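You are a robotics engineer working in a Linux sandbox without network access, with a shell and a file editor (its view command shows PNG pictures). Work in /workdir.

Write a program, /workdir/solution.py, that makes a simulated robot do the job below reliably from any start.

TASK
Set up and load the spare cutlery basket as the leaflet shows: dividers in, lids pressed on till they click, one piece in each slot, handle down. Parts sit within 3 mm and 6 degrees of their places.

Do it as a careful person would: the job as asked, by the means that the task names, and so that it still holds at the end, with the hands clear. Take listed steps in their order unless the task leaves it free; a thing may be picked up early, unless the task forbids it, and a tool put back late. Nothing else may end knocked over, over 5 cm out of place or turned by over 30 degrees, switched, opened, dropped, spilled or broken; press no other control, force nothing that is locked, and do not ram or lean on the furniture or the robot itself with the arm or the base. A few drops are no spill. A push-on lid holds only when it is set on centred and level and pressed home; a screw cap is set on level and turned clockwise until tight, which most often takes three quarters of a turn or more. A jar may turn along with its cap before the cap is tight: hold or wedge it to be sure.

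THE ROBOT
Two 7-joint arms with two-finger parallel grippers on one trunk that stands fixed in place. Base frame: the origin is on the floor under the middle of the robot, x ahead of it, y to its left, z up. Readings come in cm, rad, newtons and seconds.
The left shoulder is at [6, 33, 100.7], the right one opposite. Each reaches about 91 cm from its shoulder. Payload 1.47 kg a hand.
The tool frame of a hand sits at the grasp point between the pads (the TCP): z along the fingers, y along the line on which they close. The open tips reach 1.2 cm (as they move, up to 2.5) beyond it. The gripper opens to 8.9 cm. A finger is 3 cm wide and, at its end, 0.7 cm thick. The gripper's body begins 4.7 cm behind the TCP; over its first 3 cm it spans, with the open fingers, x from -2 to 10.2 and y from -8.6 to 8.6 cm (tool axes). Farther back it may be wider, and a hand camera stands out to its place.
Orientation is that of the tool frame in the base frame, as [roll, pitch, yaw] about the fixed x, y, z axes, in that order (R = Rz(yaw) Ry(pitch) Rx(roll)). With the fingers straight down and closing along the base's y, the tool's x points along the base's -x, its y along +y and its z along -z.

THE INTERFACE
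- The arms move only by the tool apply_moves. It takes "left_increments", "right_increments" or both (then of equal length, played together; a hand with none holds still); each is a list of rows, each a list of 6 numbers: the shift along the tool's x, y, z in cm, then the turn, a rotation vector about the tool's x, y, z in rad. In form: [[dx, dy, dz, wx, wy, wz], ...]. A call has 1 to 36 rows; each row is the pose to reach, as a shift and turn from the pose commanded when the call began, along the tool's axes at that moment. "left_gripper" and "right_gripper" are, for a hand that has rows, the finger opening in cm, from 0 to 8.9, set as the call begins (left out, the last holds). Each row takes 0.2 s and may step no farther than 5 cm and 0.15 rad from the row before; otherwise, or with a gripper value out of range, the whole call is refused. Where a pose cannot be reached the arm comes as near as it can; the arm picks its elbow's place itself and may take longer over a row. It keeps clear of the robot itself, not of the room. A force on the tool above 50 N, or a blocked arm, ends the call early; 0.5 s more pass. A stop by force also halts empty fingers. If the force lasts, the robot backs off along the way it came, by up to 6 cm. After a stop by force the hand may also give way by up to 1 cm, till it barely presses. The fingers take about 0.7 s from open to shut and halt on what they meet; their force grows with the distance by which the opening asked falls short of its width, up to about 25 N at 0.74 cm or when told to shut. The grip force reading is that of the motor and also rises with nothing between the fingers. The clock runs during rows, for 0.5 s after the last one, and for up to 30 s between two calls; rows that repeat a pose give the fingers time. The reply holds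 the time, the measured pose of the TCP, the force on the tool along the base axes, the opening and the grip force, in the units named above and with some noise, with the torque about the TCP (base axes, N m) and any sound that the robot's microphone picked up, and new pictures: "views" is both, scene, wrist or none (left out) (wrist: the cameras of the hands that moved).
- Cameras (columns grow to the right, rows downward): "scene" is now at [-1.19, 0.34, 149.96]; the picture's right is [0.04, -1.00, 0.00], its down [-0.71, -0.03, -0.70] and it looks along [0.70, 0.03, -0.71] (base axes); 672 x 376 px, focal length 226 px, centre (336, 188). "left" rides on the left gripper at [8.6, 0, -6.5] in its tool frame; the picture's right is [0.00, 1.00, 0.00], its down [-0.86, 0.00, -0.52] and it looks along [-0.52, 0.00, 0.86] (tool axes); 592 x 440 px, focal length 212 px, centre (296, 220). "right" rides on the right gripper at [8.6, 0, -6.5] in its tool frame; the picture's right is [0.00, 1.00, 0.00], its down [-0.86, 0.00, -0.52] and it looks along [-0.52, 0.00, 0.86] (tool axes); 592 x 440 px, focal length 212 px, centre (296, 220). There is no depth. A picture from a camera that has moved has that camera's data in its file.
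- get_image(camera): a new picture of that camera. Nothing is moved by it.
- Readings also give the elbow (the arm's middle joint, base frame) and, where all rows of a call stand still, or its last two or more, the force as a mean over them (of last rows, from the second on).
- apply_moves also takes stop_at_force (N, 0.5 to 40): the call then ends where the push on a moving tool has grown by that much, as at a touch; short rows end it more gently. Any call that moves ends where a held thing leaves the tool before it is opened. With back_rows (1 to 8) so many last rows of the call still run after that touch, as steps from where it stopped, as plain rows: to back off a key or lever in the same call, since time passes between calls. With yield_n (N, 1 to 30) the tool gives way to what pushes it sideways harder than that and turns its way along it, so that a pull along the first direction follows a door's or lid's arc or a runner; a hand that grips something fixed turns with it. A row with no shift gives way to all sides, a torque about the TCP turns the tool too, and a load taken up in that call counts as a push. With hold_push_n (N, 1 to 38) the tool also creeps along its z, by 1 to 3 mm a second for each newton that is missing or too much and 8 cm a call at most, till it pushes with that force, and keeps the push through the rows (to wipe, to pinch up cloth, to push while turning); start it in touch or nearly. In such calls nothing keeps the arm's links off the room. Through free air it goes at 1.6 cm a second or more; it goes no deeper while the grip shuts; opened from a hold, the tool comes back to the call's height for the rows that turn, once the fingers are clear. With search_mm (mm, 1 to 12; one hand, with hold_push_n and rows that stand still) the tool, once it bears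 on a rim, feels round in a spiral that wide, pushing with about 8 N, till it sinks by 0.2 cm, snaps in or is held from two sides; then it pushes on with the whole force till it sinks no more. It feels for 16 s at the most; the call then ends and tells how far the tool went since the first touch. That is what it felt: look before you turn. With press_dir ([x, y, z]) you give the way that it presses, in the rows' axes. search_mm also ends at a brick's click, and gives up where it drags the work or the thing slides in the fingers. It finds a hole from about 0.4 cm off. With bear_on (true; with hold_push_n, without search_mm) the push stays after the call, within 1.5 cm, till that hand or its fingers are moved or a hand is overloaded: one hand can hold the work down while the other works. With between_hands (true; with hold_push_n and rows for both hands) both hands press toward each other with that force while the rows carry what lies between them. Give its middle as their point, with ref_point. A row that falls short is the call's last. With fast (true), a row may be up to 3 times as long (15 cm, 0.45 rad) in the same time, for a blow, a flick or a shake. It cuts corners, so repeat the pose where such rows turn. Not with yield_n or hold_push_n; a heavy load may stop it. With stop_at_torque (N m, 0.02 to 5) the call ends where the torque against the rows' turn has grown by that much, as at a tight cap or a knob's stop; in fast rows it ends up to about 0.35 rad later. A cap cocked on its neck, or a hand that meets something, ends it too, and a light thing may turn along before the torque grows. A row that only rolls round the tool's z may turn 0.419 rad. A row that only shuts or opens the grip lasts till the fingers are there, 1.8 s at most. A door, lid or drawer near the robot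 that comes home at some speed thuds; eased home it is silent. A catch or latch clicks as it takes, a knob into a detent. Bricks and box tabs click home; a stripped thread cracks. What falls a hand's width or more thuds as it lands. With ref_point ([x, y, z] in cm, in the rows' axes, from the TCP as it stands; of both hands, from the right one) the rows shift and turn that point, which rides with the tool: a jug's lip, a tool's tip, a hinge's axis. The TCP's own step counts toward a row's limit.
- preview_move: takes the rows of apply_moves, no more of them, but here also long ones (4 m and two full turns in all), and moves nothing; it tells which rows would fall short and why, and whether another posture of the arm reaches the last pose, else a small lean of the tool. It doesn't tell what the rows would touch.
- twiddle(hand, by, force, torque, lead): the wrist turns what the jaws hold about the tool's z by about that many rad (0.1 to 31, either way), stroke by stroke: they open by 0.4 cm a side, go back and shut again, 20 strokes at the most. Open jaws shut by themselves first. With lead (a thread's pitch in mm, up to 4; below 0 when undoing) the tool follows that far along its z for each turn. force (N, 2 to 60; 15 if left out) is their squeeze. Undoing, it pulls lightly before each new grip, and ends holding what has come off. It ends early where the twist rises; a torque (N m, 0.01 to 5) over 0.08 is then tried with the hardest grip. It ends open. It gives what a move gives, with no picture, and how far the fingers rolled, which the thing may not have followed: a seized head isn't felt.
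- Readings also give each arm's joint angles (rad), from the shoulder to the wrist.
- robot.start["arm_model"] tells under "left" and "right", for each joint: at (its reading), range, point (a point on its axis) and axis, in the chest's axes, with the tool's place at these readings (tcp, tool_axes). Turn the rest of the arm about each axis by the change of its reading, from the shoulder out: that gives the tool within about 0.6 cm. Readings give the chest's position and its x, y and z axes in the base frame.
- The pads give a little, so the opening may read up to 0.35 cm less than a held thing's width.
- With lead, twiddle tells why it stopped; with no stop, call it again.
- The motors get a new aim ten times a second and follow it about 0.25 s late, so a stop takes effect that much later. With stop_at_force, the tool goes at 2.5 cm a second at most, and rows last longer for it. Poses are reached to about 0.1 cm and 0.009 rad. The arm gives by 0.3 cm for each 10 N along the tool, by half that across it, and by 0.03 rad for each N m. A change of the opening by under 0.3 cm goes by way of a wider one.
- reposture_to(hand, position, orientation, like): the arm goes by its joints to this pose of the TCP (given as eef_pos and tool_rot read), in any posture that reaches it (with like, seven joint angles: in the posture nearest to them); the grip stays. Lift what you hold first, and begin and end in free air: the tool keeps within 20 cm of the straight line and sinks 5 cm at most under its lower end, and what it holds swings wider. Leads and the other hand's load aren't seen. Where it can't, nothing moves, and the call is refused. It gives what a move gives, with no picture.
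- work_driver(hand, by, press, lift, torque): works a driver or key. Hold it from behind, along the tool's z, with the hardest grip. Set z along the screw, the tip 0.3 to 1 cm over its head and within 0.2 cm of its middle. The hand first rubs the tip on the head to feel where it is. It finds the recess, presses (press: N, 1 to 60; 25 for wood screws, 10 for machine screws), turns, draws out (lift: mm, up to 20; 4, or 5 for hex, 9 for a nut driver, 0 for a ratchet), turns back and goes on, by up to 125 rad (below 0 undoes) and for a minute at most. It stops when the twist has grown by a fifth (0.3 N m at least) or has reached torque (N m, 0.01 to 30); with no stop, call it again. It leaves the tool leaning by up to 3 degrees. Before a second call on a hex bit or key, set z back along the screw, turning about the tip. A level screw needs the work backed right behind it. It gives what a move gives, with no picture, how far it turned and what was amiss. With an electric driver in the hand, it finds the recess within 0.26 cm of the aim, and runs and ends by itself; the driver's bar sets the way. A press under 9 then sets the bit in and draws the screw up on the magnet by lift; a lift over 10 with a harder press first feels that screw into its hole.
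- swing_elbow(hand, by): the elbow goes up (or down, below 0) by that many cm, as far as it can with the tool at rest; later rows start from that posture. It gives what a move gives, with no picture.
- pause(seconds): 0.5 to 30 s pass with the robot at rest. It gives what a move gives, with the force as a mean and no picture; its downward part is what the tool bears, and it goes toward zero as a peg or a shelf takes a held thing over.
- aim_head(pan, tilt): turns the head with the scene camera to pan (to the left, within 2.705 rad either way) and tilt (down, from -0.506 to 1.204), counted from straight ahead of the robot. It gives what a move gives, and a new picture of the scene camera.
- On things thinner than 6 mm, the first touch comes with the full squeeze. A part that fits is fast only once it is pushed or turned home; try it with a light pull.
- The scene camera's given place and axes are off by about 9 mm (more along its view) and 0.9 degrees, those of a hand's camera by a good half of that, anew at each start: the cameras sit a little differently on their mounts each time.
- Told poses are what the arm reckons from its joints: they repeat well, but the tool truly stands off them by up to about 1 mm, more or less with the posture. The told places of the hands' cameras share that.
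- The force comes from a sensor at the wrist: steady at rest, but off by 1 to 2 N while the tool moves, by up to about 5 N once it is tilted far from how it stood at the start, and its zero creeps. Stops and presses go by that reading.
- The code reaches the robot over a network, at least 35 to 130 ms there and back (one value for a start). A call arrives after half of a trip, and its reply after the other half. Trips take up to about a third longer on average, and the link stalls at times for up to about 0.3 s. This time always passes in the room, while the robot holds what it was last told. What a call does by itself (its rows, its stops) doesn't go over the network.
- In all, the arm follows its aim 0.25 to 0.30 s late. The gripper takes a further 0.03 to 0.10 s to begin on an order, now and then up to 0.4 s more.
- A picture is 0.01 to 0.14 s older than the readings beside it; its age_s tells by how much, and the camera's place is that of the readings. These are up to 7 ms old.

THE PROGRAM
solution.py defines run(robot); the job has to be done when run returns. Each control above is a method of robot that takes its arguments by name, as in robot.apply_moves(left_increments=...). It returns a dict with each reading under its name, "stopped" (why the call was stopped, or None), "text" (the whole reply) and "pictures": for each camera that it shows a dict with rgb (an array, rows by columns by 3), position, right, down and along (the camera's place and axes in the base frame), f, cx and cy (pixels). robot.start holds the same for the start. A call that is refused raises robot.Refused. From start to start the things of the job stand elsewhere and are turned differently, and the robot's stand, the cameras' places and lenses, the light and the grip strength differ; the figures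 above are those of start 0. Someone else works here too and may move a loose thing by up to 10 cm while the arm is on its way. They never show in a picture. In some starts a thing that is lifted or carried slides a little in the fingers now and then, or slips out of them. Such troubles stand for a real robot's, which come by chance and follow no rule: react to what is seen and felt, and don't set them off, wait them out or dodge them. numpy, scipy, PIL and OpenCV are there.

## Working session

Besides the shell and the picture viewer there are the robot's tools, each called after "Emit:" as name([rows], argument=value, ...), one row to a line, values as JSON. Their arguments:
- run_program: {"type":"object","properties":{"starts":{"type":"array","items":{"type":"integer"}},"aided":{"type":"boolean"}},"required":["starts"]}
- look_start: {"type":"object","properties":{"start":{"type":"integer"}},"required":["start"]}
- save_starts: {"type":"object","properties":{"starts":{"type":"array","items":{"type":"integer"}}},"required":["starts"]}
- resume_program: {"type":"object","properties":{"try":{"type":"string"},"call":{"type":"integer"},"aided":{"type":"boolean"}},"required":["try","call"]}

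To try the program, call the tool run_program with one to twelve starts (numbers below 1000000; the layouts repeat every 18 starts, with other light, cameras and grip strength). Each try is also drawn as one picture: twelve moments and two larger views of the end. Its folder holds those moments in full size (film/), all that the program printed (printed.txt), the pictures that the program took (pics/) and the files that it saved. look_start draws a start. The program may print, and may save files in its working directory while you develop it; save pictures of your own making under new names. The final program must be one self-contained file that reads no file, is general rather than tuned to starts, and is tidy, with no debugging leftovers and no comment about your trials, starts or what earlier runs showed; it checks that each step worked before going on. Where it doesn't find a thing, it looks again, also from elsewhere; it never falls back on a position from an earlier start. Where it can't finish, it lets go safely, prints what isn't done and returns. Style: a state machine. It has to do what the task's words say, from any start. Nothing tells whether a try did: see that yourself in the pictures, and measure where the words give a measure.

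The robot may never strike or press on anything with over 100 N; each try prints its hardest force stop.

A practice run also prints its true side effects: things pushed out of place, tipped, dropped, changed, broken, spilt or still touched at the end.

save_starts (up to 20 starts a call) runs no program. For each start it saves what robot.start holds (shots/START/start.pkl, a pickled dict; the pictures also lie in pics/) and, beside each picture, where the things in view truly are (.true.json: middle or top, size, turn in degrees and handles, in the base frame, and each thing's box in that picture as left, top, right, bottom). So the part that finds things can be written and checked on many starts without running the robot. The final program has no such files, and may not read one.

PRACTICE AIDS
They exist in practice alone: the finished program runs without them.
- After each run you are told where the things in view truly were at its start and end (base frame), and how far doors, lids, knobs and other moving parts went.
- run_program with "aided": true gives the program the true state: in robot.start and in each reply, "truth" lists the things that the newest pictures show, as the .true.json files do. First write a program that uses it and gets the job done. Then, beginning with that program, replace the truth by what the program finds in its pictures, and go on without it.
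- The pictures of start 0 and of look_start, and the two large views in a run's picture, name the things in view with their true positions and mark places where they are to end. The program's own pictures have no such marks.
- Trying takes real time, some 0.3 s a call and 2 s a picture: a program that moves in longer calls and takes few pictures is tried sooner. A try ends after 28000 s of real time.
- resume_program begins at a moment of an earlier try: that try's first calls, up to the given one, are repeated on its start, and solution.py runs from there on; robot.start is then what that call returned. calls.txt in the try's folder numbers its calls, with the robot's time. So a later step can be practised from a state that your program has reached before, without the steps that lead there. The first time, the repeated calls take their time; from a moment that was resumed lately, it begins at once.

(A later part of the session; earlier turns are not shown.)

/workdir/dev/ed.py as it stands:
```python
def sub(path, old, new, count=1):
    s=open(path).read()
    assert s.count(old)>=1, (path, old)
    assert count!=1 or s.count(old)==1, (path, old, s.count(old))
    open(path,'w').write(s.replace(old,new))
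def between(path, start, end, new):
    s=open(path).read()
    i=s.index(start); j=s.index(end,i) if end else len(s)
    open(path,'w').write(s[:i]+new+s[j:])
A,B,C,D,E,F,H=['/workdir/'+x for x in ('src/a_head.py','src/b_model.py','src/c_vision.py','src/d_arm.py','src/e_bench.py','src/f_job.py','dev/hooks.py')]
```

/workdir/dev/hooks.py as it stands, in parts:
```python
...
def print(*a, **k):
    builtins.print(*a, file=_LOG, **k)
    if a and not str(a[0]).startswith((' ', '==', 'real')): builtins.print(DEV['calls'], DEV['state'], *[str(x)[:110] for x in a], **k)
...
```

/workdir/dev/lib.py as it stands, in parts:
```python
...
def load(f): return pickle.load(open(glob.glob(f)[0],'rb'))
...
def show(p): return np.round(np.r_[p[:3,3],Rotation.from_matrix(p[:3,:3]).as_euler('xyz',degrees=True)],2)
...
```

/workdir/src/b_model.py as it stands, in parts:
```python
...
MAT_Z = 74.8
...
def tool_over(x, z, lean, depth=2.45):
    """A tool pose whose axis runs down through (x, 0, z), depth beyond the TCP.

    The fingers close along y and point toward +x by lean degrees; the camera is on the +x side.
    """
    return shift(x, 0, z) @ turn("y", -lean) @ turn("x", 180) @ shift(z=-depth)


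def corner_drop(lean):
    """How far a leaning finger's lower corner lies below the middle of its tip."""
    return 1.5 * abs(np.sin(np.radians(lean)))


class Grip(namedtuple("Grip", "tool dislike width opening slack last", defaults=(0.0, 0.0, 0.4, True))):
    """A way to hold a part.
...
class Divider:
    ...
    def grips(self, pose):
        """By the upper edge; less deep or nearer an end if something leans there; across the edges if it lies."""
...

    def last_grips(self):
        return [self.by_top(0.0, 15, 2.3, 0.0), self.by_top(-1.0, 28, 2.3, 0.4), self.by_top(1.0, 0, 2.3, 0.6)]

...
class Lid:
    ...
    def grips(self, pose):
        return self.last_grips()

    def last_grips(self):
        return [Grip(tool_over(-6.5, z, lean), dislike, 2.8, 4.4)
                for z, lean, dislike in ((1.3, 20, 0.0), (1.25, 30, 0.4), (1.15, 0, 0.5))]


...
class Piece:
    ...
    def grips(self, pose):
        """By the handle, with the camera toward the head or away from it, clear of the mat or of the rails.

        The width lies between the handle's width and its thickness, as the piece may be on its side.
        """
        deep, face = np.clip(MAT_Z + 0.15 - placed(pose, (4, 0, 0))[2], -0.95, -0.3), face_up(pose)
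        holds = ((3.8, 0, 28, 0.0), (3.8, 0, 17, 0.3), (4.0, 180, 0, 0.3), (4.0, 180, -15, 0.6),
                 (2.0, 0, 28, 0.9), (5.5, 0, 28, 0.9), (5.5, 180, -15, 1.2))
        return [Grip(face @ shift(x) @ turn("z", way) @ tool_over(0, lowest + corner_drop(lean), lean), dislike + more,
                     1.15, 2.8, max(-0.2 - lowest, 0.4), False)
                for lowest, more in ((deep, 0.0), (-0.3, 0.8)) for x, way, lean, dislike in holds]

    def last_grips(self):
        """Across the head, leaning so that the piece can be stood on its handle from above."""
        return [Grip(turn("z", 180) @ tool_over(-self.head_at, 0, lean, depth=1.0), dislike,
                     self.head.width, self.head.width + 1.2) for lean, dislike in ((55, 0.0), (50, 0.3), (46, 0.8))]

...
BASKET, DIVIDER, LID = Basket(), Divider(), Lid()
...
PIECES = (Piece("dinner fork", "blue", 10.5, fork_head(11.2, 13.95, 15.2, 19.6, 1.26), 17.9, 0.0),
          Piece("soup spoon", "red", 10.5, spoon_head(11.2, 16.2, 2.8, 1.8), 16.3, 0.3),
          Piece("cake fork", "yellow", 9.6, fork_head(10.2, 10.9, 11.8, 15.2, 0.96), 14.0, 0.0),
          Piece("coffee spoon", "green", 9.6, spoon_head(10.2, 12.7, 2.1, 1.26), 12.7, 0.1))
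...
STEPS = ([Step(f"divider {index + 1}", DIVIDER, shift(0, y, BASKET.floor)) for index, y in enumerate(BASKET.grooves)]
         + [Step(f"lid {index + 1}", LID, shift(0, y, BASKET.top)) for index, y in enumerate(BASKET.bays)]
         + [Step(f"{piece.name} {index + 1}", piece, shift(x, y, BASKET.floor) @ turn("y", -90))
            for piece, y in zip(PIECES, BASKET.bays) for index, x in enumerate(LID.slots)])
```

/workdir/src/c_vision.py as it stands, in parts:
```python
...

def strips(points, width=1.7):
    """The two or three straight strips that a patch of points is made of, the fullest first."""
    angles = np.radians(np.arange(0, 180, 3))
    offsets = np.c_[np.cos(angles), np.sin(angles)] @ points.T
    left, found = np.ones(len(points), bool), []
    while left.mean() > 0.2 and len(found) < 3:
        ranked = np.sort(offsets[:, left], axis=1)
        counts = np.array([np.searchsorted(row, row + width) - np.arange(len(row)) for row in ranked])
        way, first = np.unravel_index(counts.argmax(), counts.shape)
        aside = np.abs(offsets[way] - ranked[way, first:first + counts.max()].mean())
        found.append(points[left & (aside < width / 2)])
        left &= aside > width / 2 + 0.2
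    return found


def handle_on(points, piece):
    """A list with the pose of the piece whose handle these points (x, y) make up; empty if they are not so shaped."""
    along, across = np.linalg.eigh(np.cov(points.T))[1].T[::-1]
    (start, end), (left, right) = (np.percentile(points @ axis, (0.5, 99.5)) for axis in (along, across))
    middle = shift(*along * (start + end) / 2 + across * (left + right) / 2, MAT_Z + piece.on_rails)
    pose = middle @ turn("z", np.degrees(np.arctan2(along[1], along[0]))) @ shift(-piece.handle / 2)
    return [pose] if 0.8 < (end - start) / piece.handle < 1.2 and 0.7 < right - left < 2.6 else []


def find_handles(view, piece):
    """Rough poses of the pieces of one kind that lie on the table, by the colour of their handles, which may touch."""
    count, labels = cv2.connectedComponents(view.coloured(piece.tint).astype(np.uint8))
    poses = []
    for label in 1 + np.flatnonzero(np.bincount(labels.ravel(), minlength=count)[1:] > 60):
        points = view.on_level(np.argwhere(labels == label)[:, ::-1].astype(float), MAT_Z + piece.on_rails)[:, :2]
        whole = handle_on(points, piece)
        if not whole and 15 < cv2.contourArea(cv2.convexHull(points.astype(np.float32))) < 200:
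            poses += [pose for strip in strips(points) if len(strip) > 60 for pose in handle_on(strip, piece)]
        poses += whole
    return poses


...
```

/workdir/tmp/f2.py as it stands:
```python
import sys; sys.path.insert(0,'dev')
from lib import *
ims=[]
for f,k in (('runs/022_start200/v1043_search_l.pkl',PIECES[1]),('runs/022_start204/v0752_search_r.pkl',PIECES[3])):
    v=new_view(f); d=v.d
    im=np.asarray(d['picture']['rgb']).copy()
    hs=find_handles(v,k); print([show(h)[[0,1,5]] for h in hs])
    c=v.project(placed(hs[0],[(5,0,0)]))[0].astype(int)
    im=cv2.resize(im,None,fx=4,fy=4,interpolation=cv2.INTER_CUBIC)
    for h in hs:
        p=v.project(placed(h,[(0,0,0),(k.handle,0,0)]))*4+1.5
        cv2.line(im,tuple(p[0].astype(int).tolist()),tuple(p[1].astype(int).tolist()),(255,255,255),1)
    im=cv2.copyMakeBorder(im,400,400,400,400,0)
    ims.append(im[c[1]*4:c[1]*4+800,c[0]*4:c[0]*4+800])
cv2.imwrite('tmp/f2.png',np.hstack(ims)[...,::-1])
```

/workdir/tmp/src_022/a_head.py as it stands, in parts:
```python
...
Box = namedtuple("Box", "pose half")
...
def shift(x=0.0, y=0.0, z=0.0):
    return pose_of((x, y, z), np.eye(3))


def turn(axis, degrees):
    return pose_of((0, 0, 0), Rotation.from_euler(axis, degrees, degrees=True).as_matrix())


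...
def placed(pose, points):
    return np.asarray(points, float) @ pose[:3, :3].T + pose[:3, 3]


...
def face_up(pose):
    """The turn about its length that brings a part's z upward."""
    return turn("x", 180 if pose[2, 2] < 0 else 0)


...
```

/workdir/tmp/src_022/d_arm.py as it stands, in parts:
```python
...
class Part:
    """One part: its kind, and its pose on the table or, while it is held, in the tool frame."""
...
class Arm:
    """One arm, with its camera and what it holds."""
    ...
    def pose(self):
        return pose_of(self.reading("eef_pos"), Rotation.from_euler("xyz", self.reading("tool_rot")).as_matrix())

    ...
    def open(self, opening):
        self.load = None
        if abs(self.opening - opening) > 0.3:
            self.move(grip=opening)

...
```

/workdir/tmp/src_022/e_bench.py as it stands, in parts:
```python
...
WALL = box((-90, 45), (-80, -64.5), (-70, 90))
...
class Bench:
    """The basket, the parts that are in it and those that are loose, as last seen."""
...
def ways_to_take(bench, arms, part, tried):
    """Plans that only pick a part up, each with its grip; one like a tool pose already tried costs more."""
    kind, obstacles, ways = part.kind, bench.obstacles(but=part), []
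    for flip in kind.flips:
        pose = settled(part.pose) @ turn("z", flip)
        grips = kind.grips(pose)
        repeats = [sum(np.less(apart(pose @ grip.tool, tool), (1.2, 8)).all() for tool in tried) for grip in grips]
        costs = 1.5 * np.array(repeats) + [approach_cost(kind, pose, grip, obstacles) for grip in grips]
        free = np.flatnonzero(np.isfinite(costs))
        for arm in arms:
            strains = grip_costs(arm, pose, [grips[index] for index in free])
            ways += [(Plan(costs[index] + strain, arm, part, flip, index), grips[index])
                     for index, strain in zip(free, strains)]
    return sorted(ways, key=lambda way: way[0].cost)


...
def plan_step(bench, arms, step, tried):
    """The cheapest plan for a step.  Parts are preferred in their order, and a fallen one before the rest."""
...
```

```bash
cd /workdir && export OMP_NUM_THREADS=1 && cat > tmp/e37.py <<'EOF'
import sys; sys.path.insert(0,'dev')
from ed import *
between(C,'def strips(','def handle_on(','''def fullest_stretch(values, span):
    """Which of some values lie in the stretch of this span that holds the most of them."""
    ranked = np.sort(values)
    first = ranked[np.argmax(np.searchsorted(ranked, ranked + span) - np.arange(len(ranked)))]
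    return (first <= values) & (values < first + span)


def strips(points, length):
    """The straight strips of this length that a patch of points (x, y) is made of: three at most, the fullest first."""
    def strip(way):
        along, across = (points @ turn("z", way)[:2, :2]).T
        inside = fullest_stretch(across, 1.7)
        inside[inside] = fullest_stretch(along[inside], length)
        return inside

    found = []
    while len(points) > 60 and len(found) < 3:
        inside = max(map(strip, range(0, 180, 3)), key=np.sum)
        found.append(points[inside])
        points = points[~inside]
    return found


''')
sub(C,'''            poses += [pose for strip in strips(points) if len(strip) > 60 for pose in handle_on(strip, piece)]
''','''            poses += [pose for strip in strips(points, piece.handle + 0.4) for pose in handle_on(strip, piece)]
''')
sub(C,'''    along, across = np.linalg.eigh(np.cov(points.T))[1].T[::-1]
    (start, end), (left, right) = (np.percentile(points @ axis, (0.5, 99.5)) for axis in (along, across))
    middle''','''    along, across = np.linalg.eigh(np.cov(points.T, bias=True))[1].T[::-1]
    (start, end), (left, right) = (np.percentile(points @ axis, (0.5, 99.5)) for axis in (along, across))
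    middle''')
EOF
python3 tmp/e37.py && python3 tmp/f2.py; (timeout 550 python3 tmp/f1.py 'runs/022*/v*search*' 0 2 > tmp/o1.txt &  timeout 550 python3 tmp/f1.py 'runs/022*/v*search*' 1 2 > tmp/o2.txt; wait); sort tmp/o1.txt tmp/o2.txt
```

```text
[array([ 64.07,  21.99, 179.59]), array([  60.62,   27.24, -153.25])]
[array([  58.16,  -41.47, -176.58]), array([  53.84,  -37.35, -148.24])]
022_start200/v0913_search_l.pkl soup spoon NEW [51.33 22.5  76.2  26.63] T [-0.1  0.1  0.1] yaw -64.0 tilt 88
022_start200/v0913_search_l.pkl soup spoon NEW [53.48 22.01 76.19  0.23] T [ 0.   0.2 -0.1] yaw -90.0 tilt 90
022_start200/v0926_search_l.pkl soup spoon NEW [51.28 22.6  76.19 26.53] T [-0.1  0.1  0.1] yaw -64.0 tilt 88
022_start200/v0926_search_l.pkl soup spoon NEW [53.54 22.06 76.19  0.17] T [-0.   0.1 -0.1] yaw -90.0 tilt 90
022_start200/v0928_search_l.pkl soup spoon NEW [51.27 22.64 76.21 24.89] T [-0.2  0.3  0.1] yaw -64.0 tilt 88
022_start200/v0944_search_l.pkl soup spoon NEW [51.4  22.47 76.19 26.69] T [-0.2  0.2  0.1] yaw -64.0 tilt 88
022_start200/v0944_search_l.pkl soup spoon NEW [53.56 21.99 76.2   0.22] T [-0.1  0.2 -0.1] yaw -90.0 tilt 90
022_start200/v0960_search_l.pkl soup spoon NEW [51.29 22.63 76.19 26.28] T [-0.1  0.1  0.1] yaw -64.0 tilt 88
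022_start200/v0960_search_l.pkl soup spoon NEW [53.54 22.06 76.19  0.13] T [-0.   0.1 -0.1] yaw -90.0 tilt 90
022_start200/v0976_search_l.pkl soup spoon NEW [51.3  22.68 76.21 25.07] T [-0.2  0.2  0.1] yaw -64.0 tilt 88
022_start200/v0993_search_l.pkl soup spoon NEW [51.4  22.47 76.19 26.74] T [-0.2  0.2  0.1] yaw -64.0 tilt 88
022_start200/v0993_search_l.pkl soup spoon NEW [53.58 21.99 76.2   0.48] T [-0.1  0.1 -0.1] yaw -90.0 tilt 90
022_start200/v1009_search_l.pkl soup spoon NEW [51.33 22.63 76.19 26.39] T [-0.1  0.   0.1] yaw -64.0 tilt 88
022_start200/v1009_search_l.pkl soup spoon NEW [53.57 22.06 76.2   0.21] T [-0.1  0.1 -0.1] yaw -90.0 tilt 90
022_start200/v1025_search_l.pkl soup spoon NEW [51.26 22.71 76.21 24.91] T [-0.2  0.2  0.1] yaw -64.0 tilt 88
022_start200/v1041_search_l.pkl soup spoon NEW [51.32 22.5  76.2  26.29] T [-0.1  0.2  0.1] yaw -64.0 tilt 88
022_start200/v1041_search_l.pkl soup spoon NEW [53.52 21.92 76.2   0.93] T [-0.   0.1 -0.1] yaw -90.0 tilt 90
022_start200/v1043_search_l.pkl soup spoon NEW [51.29 22.58 76.19 26.47] T [-0.1  0.1  0.1] yaw -64.0 tilt 88
022_start200/v1043_search_l.pkl soup spoon NEW [53.55 22.06 76.2  -0.  ] T [-0.1  0.1 -0.1] yaw -90.0 tilt 90
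022_start200/v1055_search_l.pkl soup spoon NEW [51.33 22.71 76.21 24.96] T [-0.2  0.2  0.1] yaw -64.0 tilt 88
022_start200/v1064_search_l.pkl soup spoon NEW [51.31 22.5  76.2  26.51] T [-0.1  0.2  0.1] yaw -64.0 tilt 88
022_start200/v1064_search_l.pkl soup spoon NEW [53.51 21.84 76.19  1.53] T [-0.   0.1 -0.1] yaw -90.0 tilt 90
022_start200/v1077_search_l.pkl soup spoon NEW [51.31 22.64 76.19 26.22] T [-0.1  0.1  0.1] yaw -64.0 tilt 88
022_start200/v1077_search_l.pkl soup spoon NEW [53.61 22.07 76.2  -0.06] T [-0.1  0.1 -0.1] yaw -90.0 tilt 90
022_start200/v1091_search_l.pkl soup spoon NEW [51.32 22.7  76.21 24.96] T [-0.2  0.2  0.1] yaw -64.0 tilt 88
022_start200/v1106_search_l.pkl soup spoon NEW [51.33 22.55 76.2  26.25] T [-0.2  0.1  0.1] yaw -64.0 tilt 88
022_start200/v1106_search_l.pkl soup spoon NEW [53.56 22.   76.19  0.37] T [-0.1  0.1 -0.1] yaw -90.0 tilt 90
022_start200/v1120_search_l.pkl soup spoon NEW [51.31 22.6  76.19 26.46] T [-0.1  0.1  0.1] yaw -64.0 tilt 88
022_start200/v1120_search_l.pkl soup spoon NEW [53.61 22.09 76.2  -0.19] T [-0.1  0.1 -0.1] yaw -90.0 tilt 90
022_start200/v1134_search_l.pkl soup spoon NEW [51.33 22.67 76.21 24.96] T [-0.2  0.2  0.1] yaw -64.0 tilt 88
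022_start200/v1149_search_l.pkl soup spoon NEW [51.34 22.5  76.2  26.38] T [-0.2  0.2  0.1] yaw -64.0 tilt 88
022_start200/v1149_search_l.pkl soup spoon NEW [53.58 22.   76.19 -0.05] T [-0.1  0.2 -0.1] yaw -90.0 tilt 90
022_start204/v0616_search_r.pkl coffee spoon NEW [ 45.72 -42.4   76.19  32.18] T [ 0.  -0.1  0. ] yaw 124.0 tilt 99
022_start204/v0616_search_r.pkl coffee spoon NEW [ 48.58 -42.18  76.2    4.67] T [ 0. -0. -0.] yaw -86.0 tilt 90
022_start204/v0629_search_r.pkl coffee spoon NEW [  58.21  -41.55   76.19 -175.81] T [1.2 3.5 0. ] yaw 124.0 tilt 99
022_start204/v0629_search_r.pkl coffee spoon NEW [ 45.72 -42.61  76.19  32.85] T [ 0.1 -0.   0. ] yaw 124.0 tilt 99
022_start204/v0631_search_r.pkl coffee spoon NEW [ 45.18 -42.62  76.19  31.31] T [0.5 0.2 0. ] yaw 124.0 tilt 99
022_start204/v0631_search_r.pkl coffee spoon NEW [ 48.48 -42.1   76.2    4.26] T [ 0.1 -0.  -0. ] yaw -86.0 tilt 90
022_start204/v0679_search_r.pkl coffee spoon NEW [ 46.06 -42.11  76.2   31.48] T [-0.4 -0.3  0. ] yaw 124.0 tilt 99
022_start204/v0679_search_r.pkl coffee spoon NEW [ 48.59 -42.16  76.2    4.74] T [ 0. -0. -0.] yaw -86.0 tilt 90
022_start204/v0681_search_r.pkl coffee spoon NEW [  58.21  -41.46   76.19 -175.69] T [1.2 3.5 0. ] yaw 124.0 tilt 99
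022_start204/v0681_search_r.pkl coffee spoon NEW [ 45.69 -42.54  76.19  32.84] T [0.1 0.  0. ] yaw 124.0 tilt 99
022_start204/v0695_search_r.pkl coffee spoon NEW [ 45.21 -42.53  76.19  30.86] T [0.4 0.2 0. ] yaw 124.0 tilt 99
022_start204/v0695_search_r.pkl coffee spoon NEW [ 48.56 -42.1   76.2    4.44] T [ 0.1 -0.1 -0. ] yaw -86.0 tilt 90
022_start204/v0706_search_r.pkl coffee spoon NEW [ 46.1  -42.13  76.2   31.8 ] T [-0.4 -0.3  0. ] yaw 124.0 tilt 99
022_start204/v0706_search_r.pkl coffee spoon NEW [ 48.6  -42.17  76.2    4.66] T [ 0. -0. -0.] yaw -86.0 tilt 90
022_start204/v0721_search_r.pkl coffee spoon NEW [  58.18  -41.47   76.19 -175.5 ] T [1.2 3.5 0. ] yaw 124.0 tilt 99
022_start204/v0721_search_r.pkl coffee spoon NEW [ 45.68 -42.5   76.19  32.45] T [0.1 0.  0. ] yaw 124.0 tilt 99
022_start204/v0737_search_r.pkl coffee spoon NEW [ 45.18 -42.62  76.19  31.24] T [0.5 0.3 0. ] yaw 124.0 tilt 99
022_start204/v0737_search_r.pkl coffee spoon NEW [ 48.51 -42.13  76.2    4.6 ] T [ 0.1 -0.1 -0. ] yaw -86.0 tilt 90
022_start204/v0752_search_r.pkl coffee spoon NEW [ 46.16 -42.09  76.2   31.87] T [-0.4 -0.3  0. ] yaw 124.0 tilt 99
022_start204/v0752_search_r.pkl coffee spoon NEW [ 48.52 -42.18  76.2    4.59] T [ 0.1 -0.  -0. ] yaw -86.0 tilt 90
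022_start204/v0768_search_r.pkl coffee spoon NEW [  58.21  -41.5    76.19 -175.88] T [1.2 3.5 0. ] yaw 124.0 tilt 99
022_start204/v0768_search_r.pkl coffee spoon NEW [ 45.7  -42.59  76.18  33.26] T [0.1 0.  0. ] yaw 124.0 tilt 99
022_start204/v0784_search_r.pkl coffee spoon NEW [ 45.14 -42.58  76.19  31.19] T [0.5 0.2 0. ] yaw 124.0 tilt 99
022_start204/v0784_search_r.pkl coffee spoon NEW [ 48.46 -42.08  76.2    4.44] T [ 0.2 -0.1 -0. ] yaw -86.0 tilt 90
022_start204/v0799_search_r.pkl coffee spoon NEW [ 46.05 -42.1   76.2   31.47] T [-0.4 -0.3  0. ] yaw 124.0 tilt 99
022_start204/v0799_search_r.pkl coffee spoon NEW [ 48.58 -42.13  76.2    4.78] T [ 0.  -0.1 -0. ] yaw -86.0 tilt 90
022_start204/v0814_search_r.pkl coffee spoon NEW [ 46.05 -42.16  76.2   31.73] T [-0.3 -0.2  0. ] yaw 124.0 tilt 99
022_start204/v0814_search_r.pkl coffee spoon NEW [ 48.56 -42.18  76.2    4.77] T [ 0.1 -0.  -0. ] yaw -86.0 tilt 90
022_start204/v0816_search_r.pkl coffee spoon NEW [  58.21  -41.51   76.19 -175.82] T [1.2 3.5 0. ] yaw 124.0 tilt 99
022_start204/v0816_search_r.pkl coffee spoon NEW [ 45.7  -42.6   76.18  33.23] T [0.1 0.  0. ] yaw 124.0 tilt 99
022_start204/v0830_search_r.pkl coffee spoon NEW [ 45.2  -42.66  76.19  31.77] T [0.5 0.3 0. ] yaw 124.0 tilt 99
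022_start204/v0830_search_r.pkl coffee spoon NEW [ 48.54 -42.11  76.2    4.51] T [ 0.1 -0.1 -0. ] yaw -86.0 tilt 90
022_start204/v0842_search_r.pkl coffee spoon NEW [ 46.03 -42.11  76.2   31.8 ] T [-0.3 -0.3  0. ] yaw 124.0 tilt 99
022_start204/v0842_search_r.pkl coffee spoon NEW [ 48.53 -42.16  76.2    4.89] T [ 0.1 -0.1 -0. ] yaw -86.0 tilt 90
022_start204/v0858_search_r.pkl coffee spoon NEW [  58.11  -41.47   76.19 -175.61] T [1.3 3.5 0. ] yaw 124.0 tilt 99
022_start204/v0858_search_r.pkl coffee spoon NEW [ 45.68 -42.52  76.19  32.76] T [0.1 0.  0. ] yaw 124.0 tilt 99
022_start204/v0875_search_r.pkl coffee spoon NEW [ 45.14 -42.55  76.19  31.03] T [0.5 0.2 0. ] yaw 124.0 tilt 99
022_start204/v0875_search_r.pkl coffee spoon NEW [ 48.45 -42.09  76.2    4.51] T [ 0.2 -0.1 -0. ] yaw -86.0 tilt 90
022_start204/v0891_search_r.pkl coffee spoon NEW [ 45.99 -42.11  76.19  31.63] T [-0.3 -0.3  0. ] yaw 124.0 tilt 99
022_start204/v0891_search_r.pkl coffee spoon NEW [ 48.58 -42.15  76.2    4.8 ] T [ 0.  -0.1 -0. ] yaw -86.0 tilt 90
022_start204/v0908_search_r.pkl coffee spoon NEW [  58.15  -41.46   76.19 -175.59] T [1.2 3.5 0. ] yaw 124.0 tilt 99
022_start204/v0908_search_r.pkl coffee spoon NEW [ 45.67 -42.55  76.19  32.83] T [0.1 0.  0. ] yaw 124.0 tilt 99
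022_start204/v0925_search_r.pkl coffee spoon NEW [ 45.16 -42.59  76.19  31.11] T [0.5 0.3 0. ] yaw 124.0 tilt 99
022_start204/v0925_search_r.pkl coffee spoon NEW [ 48.49 -42.11  76.2    4.51] T [ 0.1 -0.1 -0. ] yaw -86.0 tilt 90
022_start204/v0941_search_r.pkl coffee spoon NEW [ 46.   -42.14  76.2   31.62] T [-0.3 -0.2  0. ] yaw 124.0 tilt 99
022_start204/v0941_search_r.pkl coffee spoon NEW [ 48.51 -42.17  76.2    4.76] T [ 0.1 -0.  -0. ] yaw -86.0 tilt 90
273 views 541 same; s per view new 0.3760686628111116 old 0.34851961345463006
273 views 552 same; s per view new 0.387610844203404 old 0.36480362773378255
```

```bash
cd /workdir && cat dev/hooks.py && ls runs/022_start200 | grep -v '^v' | head -20; python3 dev/tl.py 022_start200 310 345 | cut -c1-220 | head -60
```

```text
# ================================================================ development hooks
import copyreg, glob, pickle, time, traceback, os
_LOG = open('log.txt', 'w', buffering=1)
import builtins
def print(*a, **k):
    builtins.print(*a, file=_LOG, **k)
    if a and not str(a[0]).startswith((' ', '==', 'real')): builtins.print(DEV['calls'], DEV['state'], *[str(x)[:110] for x in a], **k)
np.set_printoptions(suppress=True, linewidth=220, precision=2)
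DEV = dict(calls=0, state='', shots=0, truth=[], job=None)
_KINDS = {'basket': BASKET, 'divider': DIVIDER, 'lid': LID, **{p.name: p for p in PIECES}}
def _show(p): return np.round(np.r_[p[:3, 3], Rotation.from_matrix(p[:3, :3]).as_euler('xyz', degrees=True)], 2)
def _pack(o):
    if isinstance(o, (Basket, Divider, Lid, Piece)): return ('K', o.name)
    if isinstance(o, Part): return ('P', o.kind.name, o.pose)
    if isinstance(o, Step): return ('S', o.label)
    if isinstance(o, Box): return ('B', o.pose, o.half)
    if isinstance(o, Arm): return ('A', o.side)
    if isinstance(o, Grip): return ('G', tuple(o))
    if isinstance(o, View): return ('V', None)
    if isinstance(o, Plan): return ('N', [_pack(x) for x in o])
    if isinstance(o, Trouble): return ('T', type(o).__name__, str(o))
    if isinstance(o, (list, tuple)): return ('L', [_pack(x) for x in o])
    return ('V', o)
def _unpack(o, job):
    t = o[0]
    if t == 'K': return _KINDS[o[1]]
    if t == 'P':
        for p in job.bench.loose:
            if p.kind.name == o[1] and np.array_equal(p.pose, o[2]): return p
        return Part(_KINDS[o[1]], o[2])
    if t == 'S': return next(s for s in STEPS if s.label == o[1])
    if t == 'G': return Grip(*o[1])
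    if t == 'B': return Box(o[1], o[2])
    if t == 'A': return job.arms[o[1] == 'right']
    if t == 'N': return Plan(*[_unpack(x, job) for x in o[1]])
    if t == 'T': return globals()[o[1]](o[2])
    if t == 'L': return [_unpack(x, job) for x in o[1]]
    return o[1]
def _save(job, state):
    link = job.arms[0].link
    d = dict(state=state, calls=DEV['calls'], time=link.readings['time'], model=link.readings['arm_model'],
             pose=link.readings['left_eef_pos'], readings={k: v for k, v in link.readings.items() if k not in ('pictures', 'truth')},
             job={k: _pack(v) for k, v in vars(job).items() if k not in ('arms', 'bench')},
             bench={k: _pack(v) for k, v in vars(job.bench).items()},
             arms=[{k: _pack(v) for k, v in vars(a).items() if k not in ('link', 'linkage')} for a in job.arms])
    pickle.dump(d, open(f"state_{DEV['calls']:04d}_{state}.pkl", 'wb'))
_call = Link.call
def _logged_call(self, control, **a):
    DEV['calls'] += 1
    r = _call(self, control, **a)
    if 'truth' in r and control == 'get_image': DEV['truth'] = r['truth']
    if control != 'get_image':
        h = a.get('hand') or ('left' if 'left_increments' in a else 'right')
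        extra = [l for l in r['text'].split('\n') if not l.startswith(('left_', 'right_', 'chest', 'head', 'time', 'right joints', 'left joints', 'stops so far'))]
        print(f"  {DEV['calls']} t{r['time']:.0f}", h[0], control[:3], len(a.get(h + '_increments', [])) or '', r[h + '_eef_pos'], 'F', r[h + '_wrist_force'],
              'w', r[h + '_gripper_width'], 'q', np.round(r[h + '_joint angles'], 1).tolist(), *[e[:260] for e in extra])
    return r
Link.call = _logged_call
_look = Arm.look
def _logged_look(self):
    picture = self.link.call("get_image", camera=self.side)["pictures"][self.side]
    job = DEV['job']
    name = f"v{DEV['calls']:04d}_{DEV['state']}_{self.side[0]}.pkl"
    other = job.other(self)
    pickle.dump(dict(picture={k: (np.asarray(v, np.uint8) if k == 'rgb' else v) for k, v in picture.items()}, tool=self.pose, opening=self.opening, correction=self.correction, truth=DEV['truth'],
                     basket=job.bench.basket, load=_pack(self.load), other=(other.pose, other.opening, _pack(other.load)), fitted=_pack(job.bench.fitted),
                     known=[tuple(b) for b in job.bench.obstacles()], home=job.bench.home, label=job.todo[0].label if job.todo else ''), open(name, 'wb'))
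    print('  look', name)
    if DEV['state'] == 'search': DEV.setdefault('all', {}).update({str(t['centre']): t for t in DEV['truth']})
    if job.todo and DEV['state'] not in ('search', 'calibrate', 'find_basket'):
        kind = job.todo[0].kind.name
        for t in DEV['truth']:
            if kind in t['name'] and np.linalg.norm(np.array(t['centre'])[:2] - self.pose[:2, 3]) < (13 if DEV['state'] != 'survey' else 30):
                print('     T', t['name'], t['centre'], t['yaw'], t['tilt'], t['foot_top_z'])
        for arm in job.arms:
            if arm.load:
                k = arm.load.kind; mid = placed(arm.pose @ arm.load.pose, (k.length / 2, 0, 0) if k in PIECES else (0, 0, 3.65 if k is DIVIDER else 1.1))
                near = [t for t in DEV['truth'] if k.name in t['name'] and np.linalg.norm(t['centre'] - mid) < 3]
                for t in near: print('     HELD', k.name, 'truth - model', np.array(t['centre']) - mid, 'truth', t['yaw'], t['tilt'], 'model', _show(arm.pose @ arm.load.pose)[3:])
    return View(picture, self.pose, self.opening, self.correction)
Arm.look = _logged_look
_refine = refine
def refine(views, pose, kind, spread, screens=(), reach=8.0, pivot=np.eye(4)):
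    fit = _refine(views, pose, kind, spread, screens, reach, pivot)
    if DEV['state'] != 'search':
        d = step_between(pose @ pivot, fit.pose @ pivot)
        mid = placed(fit.pose, ((kind.length / 2 if kind in PIECES else 0), 0, 0))
        print('     fit', getattr(kind, 'name', type(kind).__name__), 'share %.2f' % fit.share, 'moved', d[:3], np.degrees(d[3:]), 'at', mid, _show(fit.pose)[3:])
    return fit
_match = match_piece
def match_piece(views, pose, piece, pivot, *a, **k):
    out = _match(views, pose, piece, pivot, *a, **k); d = step_between(pose @ pivot, out @ pivot)
    print('     match moved', d[:3], np.degrees(d[3:])); return out
_twist = twist_of
def twist_of(*a):
    t = _twist(*a); print('     twist %.1f' % t); return t
_calibrate = calibrate
def calibrate(views, basket):
    c, fit = _calibrate(views, basket)
    print('     calibration', _show(c), 'basket', _show(fit.pose), 'share %.2f' % fit.share, len(views))
    return c, fit
_mesh = match_mesh
def match_mesh(views, pose, pivot, spread):
    fit = _mesh(views, pose, pivot, spread); d = step_between(pivot, fit.pose @ inverse(pose) @ pivot); mid = placed(fit.pose, (0, 0, 3.65))
    near = [t for t in DEV['truth'] if 'divider' in t['name'] and np.linalg.norm(t['centre'] - mid) < 3]
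    print('     mesh share %.2f' % fit.share, 'moved', d[:3], np.degrees(d[3:]), 'mid', mid, _show(fit.pose)[3:], *[('truth - fit', t['centre'] - mid, t['tilt']) for t in near]); return fit
_back = shows_back
def shows_back(*a):
    r = _back(*a); print('     shows back', r); return r
_drag = plan_drag
def plan_drag(*a):
    r = _drag(*a); print('     drag', r[0].side, _show(r[1]), r[2][:3, 3]); return r
_spots = stray_spots
def stray_spots(*a):
    s = _spots(*a); print('     spots', *s); return s
def _drop(job, name, out):
    """A made-up slip, to practise the recovery."""
    rng = np.random.default_rng(DEV['seed']); label, where = DROP(rng)
    arm = job.arm
    if DEV.get('dropped') or job.step.label != label or name != where or not arm.load: return
    DEV['dropped'] = True
    mode = rng.random()
    if mode < 0.45: off = (rng.uniform(-1, 1), rng.choice((-1, 1)) * rng.uniform(0.5, 1.5), rng.uniform(-2, 1)); rot = (rng.uniform(-4, 4), 0, rng.uniform(-3, 3))
    else: off = (rng.uniform(-2, 5), rng.uniform(-9, 9), rng.uniform(3, 7)); rot = (rng.uniform(-15, 15), rng.uniform(-10, 10), rng.uniform(-30, 30))
    p = arm.pose; goal = pose_of(p[:3, 3] + off, Rotation.from_euler('xyz', rot, degrees=True).as_matrix() @ p[:3, :3])
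    print('     DROP', np.array(off), np.array(rot))
    if off[2] > 2: arm.move((raised(p, off[2]), 3))
    arm.move((goal, 3)); arm.open(arm.opening + 2.5)
    raise Trouble('made-up slip')
def _wrap(name):
    method = getattr(Job, name)
    def wrapped(self):
        DEV['state'] = name; _save(self, name)
        print(f"== {name} {self.todo[0].label if self.todo else ''} (call {DEV['calls']}, cpu {time.process_time():.0f}, real {time.time() - DEV['t0']:.0f})")
        if STOP and STOP(self, name): return State.DONE
        try: out = method(self)
        except Trouble: raise
        except Exception: builtins.print(traceback.format_exc()[-500:]); raise
        if name in ('search', 'survey'):
            for t in DEV.get('all', {}).values():
                if name == 'search' and self.troubles and self.step.kind.name in t['name']: print('     TT', t['name'], t['centre'], t['yaw'], t['tilt'], t['foot_top_z'])
            DEV['all'] = {}
            for p in self.bench.loose:
                if name == 'search' or p.kind is self.step.kind: print('     loose', p.kind.name, _show(p.pose), middle_of(p))
        if DROP and name in ('pick', 'hand_over'): _drop(self, name, out)
        if name == 'choose' and out is State.PICK:
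            print('     plan', self.plan.arm.side, _show(self.plan.part.pose), 'cost %.2f' % self.plan.cost, self.plan[3:6])
        return out
    setattr(Job, name, wrapped)
for _s in State:
    if _s is not State.DONE: _wrap(_s.name.lower())
def run(robot):
    DEV['t0'] = time.time(); DEV['seed'] = int(np.asarray(robot.start['pictures']['scene']['rgb'], np.int64).sum()) if 'arm_model' in robot.start else 0
    state = State.FIND_BASKET
    if 'arm_model' not in robot.start:
        for f in sorted(glob.glob('/workdir/runs/*/state_*.pkl'), reverse=True):
            d = pickle.load(open(f, 'rb'))
            if abs(d['time'] - robot.start['time']) < 0.25 and np.allclose(d['pose'], robot.start['left_eef_pos'], atol=0.06) and d['state'] != 'recover': break
        else: raise SystemExit('no state')
        print('resuming', f)
        robot.start['arm_model'] = d['model']; DEV['calls'] = d['calls']
        job = Job(robot)
        for k, v in d['bench'].items(): setattr(job.bench, k, _unpack(v, job))
        for k, v in d['job'].items(): setattr(job, k, _unpack(v, job))
        for a, s in zip(job.arms, d['arms']):
            for k, v in s.items(): setattr(a, k, _unpack(v, job))
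        state = State[d['state'].upper()]; DEV['dropped'] = True
        for a in job.arms: a.linkage.wall_y = placed(job.bench.home, WALL.pose[:3, 3] + WALL.half)[1]
    else:
        job = Job(robot)
    DEV['job'] = job
    job.run(state)
    print('real', time.time() - DEV['t0'], 'cpu', time.process_time())
calls.txt
film
film.png
log.txt
pics
printed.txt
solution.py
state_0000_find_basket.pkl
state_0004_calibrate.pkl
state_0022_search.pkl
state_0029_choose.pkl
state_0029_pick.pkl
state_0037_insert_divider.pkl
state_0050_choose.pkl
state_0050_pick.pkl
state_0059_insert_divider.pkl
state_0072_choose.pkl
state_0072_pick.pkl
state_0082_insert_divider.pkl
state_0095_choose.pkl
== insert_piece dinner fork 2 (call 311
 DROP insert_piece 3 True [ 53.81 11.19 93.1 145.16 -72.81 -143.29]
  316 t622 r app 2 [48.93, 8.02, 108.33] F [-0.9, -0.5, -0.4] w 3.93 heard: thud
dinner fork 2: made-up slip
     TT dinner fork [44.2, 6.8, 75.2] 84.0 90 [74.8, 75.7]
     TT dinner fork [67.6, 11.4, 85.0] -89.0 1 [75.2, 94.8]
     TT dinner fork [27.2, 6.2, 3.4] 119.0 72 [0.0, 6.9]
```

```bash
cd /workdir && export OMP_NUM_THREADS=1 && ls runs/022*/state_*drag* | awk -F/ '{print $2}' | uniq -c; cat > tmp/g1.py <<'EOF'
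import sys; sys.path.insert(0,'dev')
from lib import *
K={k.name:k for k in (BASKET,DIVIDER,LID,*PIECES)}
def un(o):
    t=o[0]
    if t=='P': return Part(K[o[1]],o[2])
    if t=='B': return Box(o[1],o[2])
    if t=='L': return [un(x) for x in o[1]]
    if t=='S': return next(s for s in STEPS if s.label==o[1])
    return o[1]
class L: pass
def setup(f):
    d=load(f); b=Bench()
    for k,v in d['bench'].items(): setattr(b,k,un(v))
    link=L(); link.readings=dict(d['readings'],arm_model=d['model'])
    arms=[Arm(link,'left'),Arm(link,'right')]
    for a in arms: a.linkage.wall_y=placed(b.home, WALL.pose[:3, 3] + WALL.half)[1]
    return d,b,arms,un(d['job']['todo'])[0]
if __name__=='__main__':
  for f in sorted(glob.glob(sys.argv[1])):
    d,b,arms,step=setup(f)
    t=time.time(); p=plan_step(b,arms,step,[]); t=time.time()-t
    print(f[5:],step.label,[show(q.pose)[[0,1,2,3,4,5]].tolist() for q in b.loose if q.kind is step.kind],'cost %.1f'%p.cost,p.arm and p.arm.side,p[3:],'%.1fs'%t,flush=True)
EOF
python3 tmp/g1.py 'runs/022*/state_*drag*' | cut -c1-250
```

```text
     27 022_start200
      7 022_start202
      5 022_start203
      8 022_start207
      6 022_start209
022_start200/state_0347_drag.pkl dinner fork 2 [[53.86, 5.88, 76.2, -0.0, -0.01, 177.05]] cost inf None (0, 0, False) 0.4s
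022_start200/state_0358_drag.pkl dinner fork 2 [[53.85, 5.83, 76.19, -0.0, -0.01, 176.74]] cost inf None (0, 0, False) 0.4s
022_start200/state_0385_drag.pkl dinner fork 2 [[53.8, 5.87, 76.2, 0.0, -0.01, 177.2]] cost inf None (0, 0, False) 0.4s
022_start200/state_0396_drag.pkl dinner fork 2 [[53.98, 5.89, 76.19, -0.0, -0.01, 177.26]] cost inf None (0, 0, False) 0.4s
022_start200/state_0423_drag.pkl dinner fork 2 [[53.83, 5.88, 76.19, 0.0, -0.01, 176.92]] cost inf None (0, 0, False) 0.4s
022_start200/state_0434_drag.pkl dinner fork 2 [[53.92, 5.8, 76.19, -0.0, -0.01, 176.58]] cost inf None (0, 0, False) 0.4s
022_start200/state_0461_drag.pkl dinner fork 2 [[53.8, 5.85, 76.19, 0.0, -0.01, 176.96]] cost inf None (0, 0, False) 0.4s
022_start200/state_0472_drag.pkl dinner fork 2 [[53.97, 5.85, 76.19, -0.0, -0.01, 176.97]] cost inf None (0, 0, False) 0.4s
022_start200/state_0499_drag.pkl dinner fork 2 [[53.83, 5.85, 76.2, 0.0, -0.01, 177.08]] cost inf None (0, 0, False) 0.4s
022_start200/state_0510_drag.pkl dinner fork 2 [[53.9, 5.81, 76.19, -0.0, -0.01, 176.57]] cost inf None (0, 0, False) 0.4s
022_start200/state_0537_drag.pkl dinner fork 2 [[53.82, 5.6, 76.2, -0.0, -0.01, 174.59]] cost inf None (0, 0, False) 0.5s
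022_start200/state_0548_drag.pkl dinner fork 2 [[53.96, 5.84, 76.19, -0.0, -0.01, 176.95]] cost inf None (0, 0, False) 0.4s
022_start200/state_0575_drag.pkl dinner fork 2 [[53.82, 5.83, 76.2, -0.0, -0.01, 176.76]] cost inf None (0, 0, False) 0.4s
022_start200/state_0587_drag.pkl dinner fork 3 [[53.89, 5.8, 76.19, -0.0, -0.01, 176.23]] cost inf None (0, 0, False) 0.5s
022_start200/state_0600_drag.pkl dinner fork 3 [[53.95, 5.87, 76.19, -0.0, -0.01, 176.71]] cost inf None (0, 0, False) 0.4s
022_start200/state_0619_drag.pkl dinner fork 3 [[53.82, 5.84, 76.19, -0.0, -0.02, 176.53]] cost inf None (0, 0, False) 0.5s
022_start200/state_0630_drag.pkl dinner fork 3 [[53.89, 5.84, 76.19, -0.0, -0.01, 176.84]] cost inf None (0, 0, False) 0.4s
022_start200/state_0657_drag.pkl dinner fork 3 [[53.82, 5.85, 76.2, -0.0, -0.01, 176.3]] cost inf None (0, 0, False) 0.5s
022_start200/state_0668_drag.pkl dinner fork 3 [[53.96, 5.91, 76.19, -0.0, -0.0, 177.22]] cost inf None (0, 0, False) 0.5s
022_start200/state_0695_drag.pkl dinner fork 3 [[53.87, 5.86, 76.2, 0.0, -0.01, 176.92]] cost inf None (0, 0, False) 0.5s
022_start200/state_0706_drag.pkl dinner fork 3 [[53.95, 5.84, 76.19, -0.0, -0.01, 176.81]] cost inf None (0, 0, False) 0.5s
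022_start200/state_0733_drag.pkl dinner fork 3 [[53.85, 5.86, 76.2, 0.0, -0.01, 176.89]] cost inf None (0, 0, False) 0.5s
022_start200/state_0744_drag.pkl dinner fork 3 [[54.09, 5.79, 76.19, -0.0, -0.01, 176.35]] cost inf None (0, 0, False) 0.5s
022_start200/state_0771_drag.pkl dinner fork 3 [[53.82, 5.82, 76.2, -0.0, -0.0, 176.8]] cost inf None (0, 0, False) 0.4s
022_start200/state_0782_drag.pkl dinner fork 3 [[53.91, 5.82, 76.19, -0.0, -0.01, 176.47]] cost inf None (0, 0, False) 0.4s
022_start200/state_0809_drag.pkl dinner fork 3 [[53.78, 5.81, 76.2, -0.0, -0.0, 176.44]] cost inf None (0, 0, False) 0.4s
022_start200/state_0820_drag.pkl dinner fork 3 [[54.07, 5.86, 76.19, -0.0, -0.01, 177.05]] cost inf None (0, 0, False) 0.4s
022_start202/state_0927_drag.pkl coffee spoon 3 [[68.5, -17.57, 76.2, -0.0, 0.0, 84.2]] cost inf None (0, 0, False) 0.5s
022_start202/state_0941_drag.pkl coffee spoon 3 [[68.49, -17.44, 76.2, -0.01, -0.0, 82.44]] cost inf None (0, 0, False) 0.5s
022_start202/state_0955_drag.pkl coffee spoon 3 [[68.45, -17.5, 76.2, 0.0, 0.01, 84.82]] cost inf None (0, 0, False) 0.5s
022_start202/state_0970_drag.pkl coffee spoon 3 [[68.5, -17.5, 76.2, -0.0, 0.01, 84.22]] cost inf None (0, 0, False) 0.5s
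022_start202/state_0984_drag.pkl coffee spoon 3 [[68.49, -17.42, 76.2, -0.01, -0.0, 82.32]] cost inf None (0, 0, False) 0.5s
022_start202/state_0998_drag.pkl coffee spoon 3 [[67.93, -17.5, 76.19, 0.0, -0.0, 81.47]] cost inf None (0, 0, False) 0.5s
022_start202/state_1013_drag.pkl coffee spoon 3 [[68.5, -17.52, 76.2, -0.0, 0.01, 84.22]] cost inf None (0, 0, False) 0.5s
022_start203/state_0724_drag.pkl coffee spoon 3 [[56.6, -16.34, 75.37, -0.0, -0.0, -90.15]] cost inf None (0, 0, False) 0.5s
022_start203/state_0743_drag.pkl coffee spoon 3 [[56.51, -16.32, 75.21, 0.0, -0.0, -90.06]] cost inf None (0, 0, False) 0.5s
022_start203/state_0764_drag.pkl coffee spoon 3 [[56.6, -16.32, 75.28, 0.0, -0.0, -90.24]] cost inf None (0, 0, False) 0.4s
022_start203/state_0784_drag.pkl coffee spoon 3 [[56.31, -16.17, 75.67, 0.0, 0.0, -90.01]] cost inf None (0, 0, False) 0.5s
022_start203/state_0801_drag.pkl coffee spoon 3 [[56.34, -16.37, 75.34, -0.0, -0.0, -88.24]] cost inf None (0, 0, False) 0.4s
022_start207/state_0695_drag.pkl coffee spoon 3 [[64.51, -12.33, 76.2, -0.0, 0.0, 97.57]] cost inf None (0, 0, False) 0.5s
022_start207/state_0712_drag.pkl coffee spoon 3 [[64.46, -12.32, 76.2, -0.0, 0.0, 97.39]] cost inf None (0, 0, False) 0.5s
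022_start207/state_0726_drag.pkl coffee spoon 3 [[65.25, -12.08, 76.2, -0.0, 0.0, 103.01]] cost inf None (0, 0, False) 0.5s
022_start207/state_0740_drag.pkl coffee spoon 3 [[63.19, -2.81, 76.2, -0.0, -0.01, -80.84]] cost inf None (0, 0, False) 0.5s
022_start207/state_0755_drag.pkl coffee spoon 3 [[63.07, -2.82, 76.2, 0.0, 0.0, -75.92]] cost inf None (0, 0, False) 0.5s
022_start207/state_0769_drag.pkl coffee spoon 3 [[65.17, -12.1, 76.2, -0.0, -0.0, 102.39]] cost inf None (0, 0, False) 0.5s
022_start207/state_0783_drag.pkl coffee spoon 3 [[64.71, -12.22, 76.19, -0.0, 0.0, 99.25]] cost inf None (0, 0, False) 0.5s
022_start207/state_0798_drag.pkl coffee spoon 3 [[64.47, -12.31, 76.2, 0.0, 0.0, 97.54]] cost inf None (0, 0, False) 0.5s
022_start209/state_0452_drag.pkl soup spoon 3 [[50.15, -13.83, 75.37, -0.0, 0.0, -143.91]] cost inf None (0, 0, False) 0.5s
022_start209/state_0470_drag.pkl soup spoon 3 [[50.1, -13.78, 75.28, -0.0, 0.0, -141.68]] cost inf None (0, 0, False) 0.5s
022_start209/state_0489_drag.pkl soup spoon 3 [[50.08, -13.77, 75.33, -0.0, 0.0, -141.96]] cost inf None (0, 0, False) 0.7s
022_start209/state_0507_drag.pkl soup spoon 3 [[50.11, -13.78, 75.31, -0.0, 0.0, -141.52]] cost inf None (0, 0, False) 0.5s
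022_start209/state_0525_drag.pkl soup spoon 3 [[50.07, -13.82, 75.3, -0.0, 0.0, -142.07]] cost inf None (0, 0, False) 0.5s
022_start209/state_0546_drag.pkl soup spoon 3 [[50.12, -13.83, 75.33, -0.0, 0.0, -142.3]] cost inf None (0, 0, False) 0.5s
```

```bash
cd /workdir && export OMP_NUM_THREADS=1 && cat > tmp/e38.py <<'EOF'
import sys; sys.path.insert(0,'dev')
from ed import *
between(B,'''        """By the handle, with the camera toward the head or away from it, clear of the mat or of the rails.''','''    def last_grips(self):
        """Across the head''','''        """By the handle, with the camera toward the head or away from it, clear of the mat or of the rails.

        In a tight spot anywhere along it will do, with the fingers barely open.  The width lies between the
        handle's width and its thickness, as the piece may be on its side.
        """
        deep, face = np.clip(MAT_Z + 0.15 - placed(pose, (4, 0, 0))[2], -0.95, -0.3), face_up(pose)
        holds = [(3.8, 0, 28, 0.0, 2.8), (3.8, 0, 17, 0.3, 2.8), (4.0, 180, 0, 0.3, 2.8), (4.0, 180, -15, 0.6, 2.8),
                 (2.0, 0, 28, 0.9, 2.8), (5.5, 0, 28, 0.9, 2.8), (5.5, 180, -15, 1.2, 2.8)]
        holds += [(x, way, lean, 3.5, 2.0) for x in (0.6, 2, 3.5, 5, 6.5, 8, 9.2)
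                  for way, lean in ((0, 0), (0, 28), (180, 0), (180, 28), (180, -20))]
        return [Grip(face @ shift(x) @ turn("z", way) @ tool_over(0, lowest + corner_drop(lean), lean), dislike + more,
                     1.15, opening, max(-0.2 - lowest, 0.4), False)
                for lowest, more in ((deep, 0.0), (-0.3, 0.8)) for x, way, lean, dislike, opening in holds]

''')
sub(E,'''        free = np.flatnonzero(np.isfinite(costs))
        for arm in arms:''','''        free = [index for index in np.argsort(costs + [grip.dislike for grip in grips])[:24] if costs[index] < np.inf]
        for arm in arms:''')
EOF
cp -r src tmp/src_a; python3 tmp/e38.py; for f in 200/state_0347 202/state_0927 203/state_0724 203/state_0784 207/state_0695 207/state_0740 209/state_0452 209/state_0470; do python3 tmp/g1.py "runs/022_start${f}_drag*" | cut -c1-250; done; python3 - <<'EOF'
import sys; sys.path.insert(0,'/workdir/dev')
from lib import *
print(len(DIVIDER.grips(np.eye(4))), len(PIECES[0].grips(shift(z=76.2))))
EOF
```

```text
022_start200/state_0347_drag.pkl dinner fork 2 [[53.86, 5.88, 76.2, -0.0, -0.01, 177.05]] cost 6.8 right (0, np.int64(27), np.False_) 3.0s
022_start202/state_0927_drag.pkl coffee spoon 3 [[68.5, -17.57, 76.2, -0.0, 0.0, 84.2]] cost 14.0 right (0, np.int64(8), np.True_) 2.8s
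022_start203/state_0724_drag.pkl coffee spoon 3 [[56.6, -16.34, 75.37, -0.0, -0.0, -90.15]] cost 9.8 right (0, np.int64(14), np.False_) 4.2s
022_start203/state_0784_drag.pkl coffee spoon 3 [[56.31, -16.17, 75.67, 0.0, 0.0, -90.01]] cost inf None (0, 0, False) 3.3s
022_start207/state_0695_drag.pkl coffee spoon 3 [[64.51, -12.33, 76.2, -0.0, 0.0, 97.57]] cost inf None (0, 0, False) 3.1s
022_start207/state_0740_drag.pkl coffee spoon 3 [[63.19, -2.81, 76.2, -0.0, -0.01, -80.84]] cost inf None (0, 0, False) 3.3s
022_start209/state_0452_drag.pkl soup spoon 3 [[50.15, -13.83, 75.37, -0.0, 0.0, -143.91]] cost 7.6 left (0, np.int64(15), np.False_) 3.6s
022_start209/state_0470_drag.pkl soup spoon 3 [[50.1, -13.78, 75.28, -0.0, 0.0, -141.68]] cost 7.8 left (0, np.int64(15), np.False_) 3.4s
47 84
```

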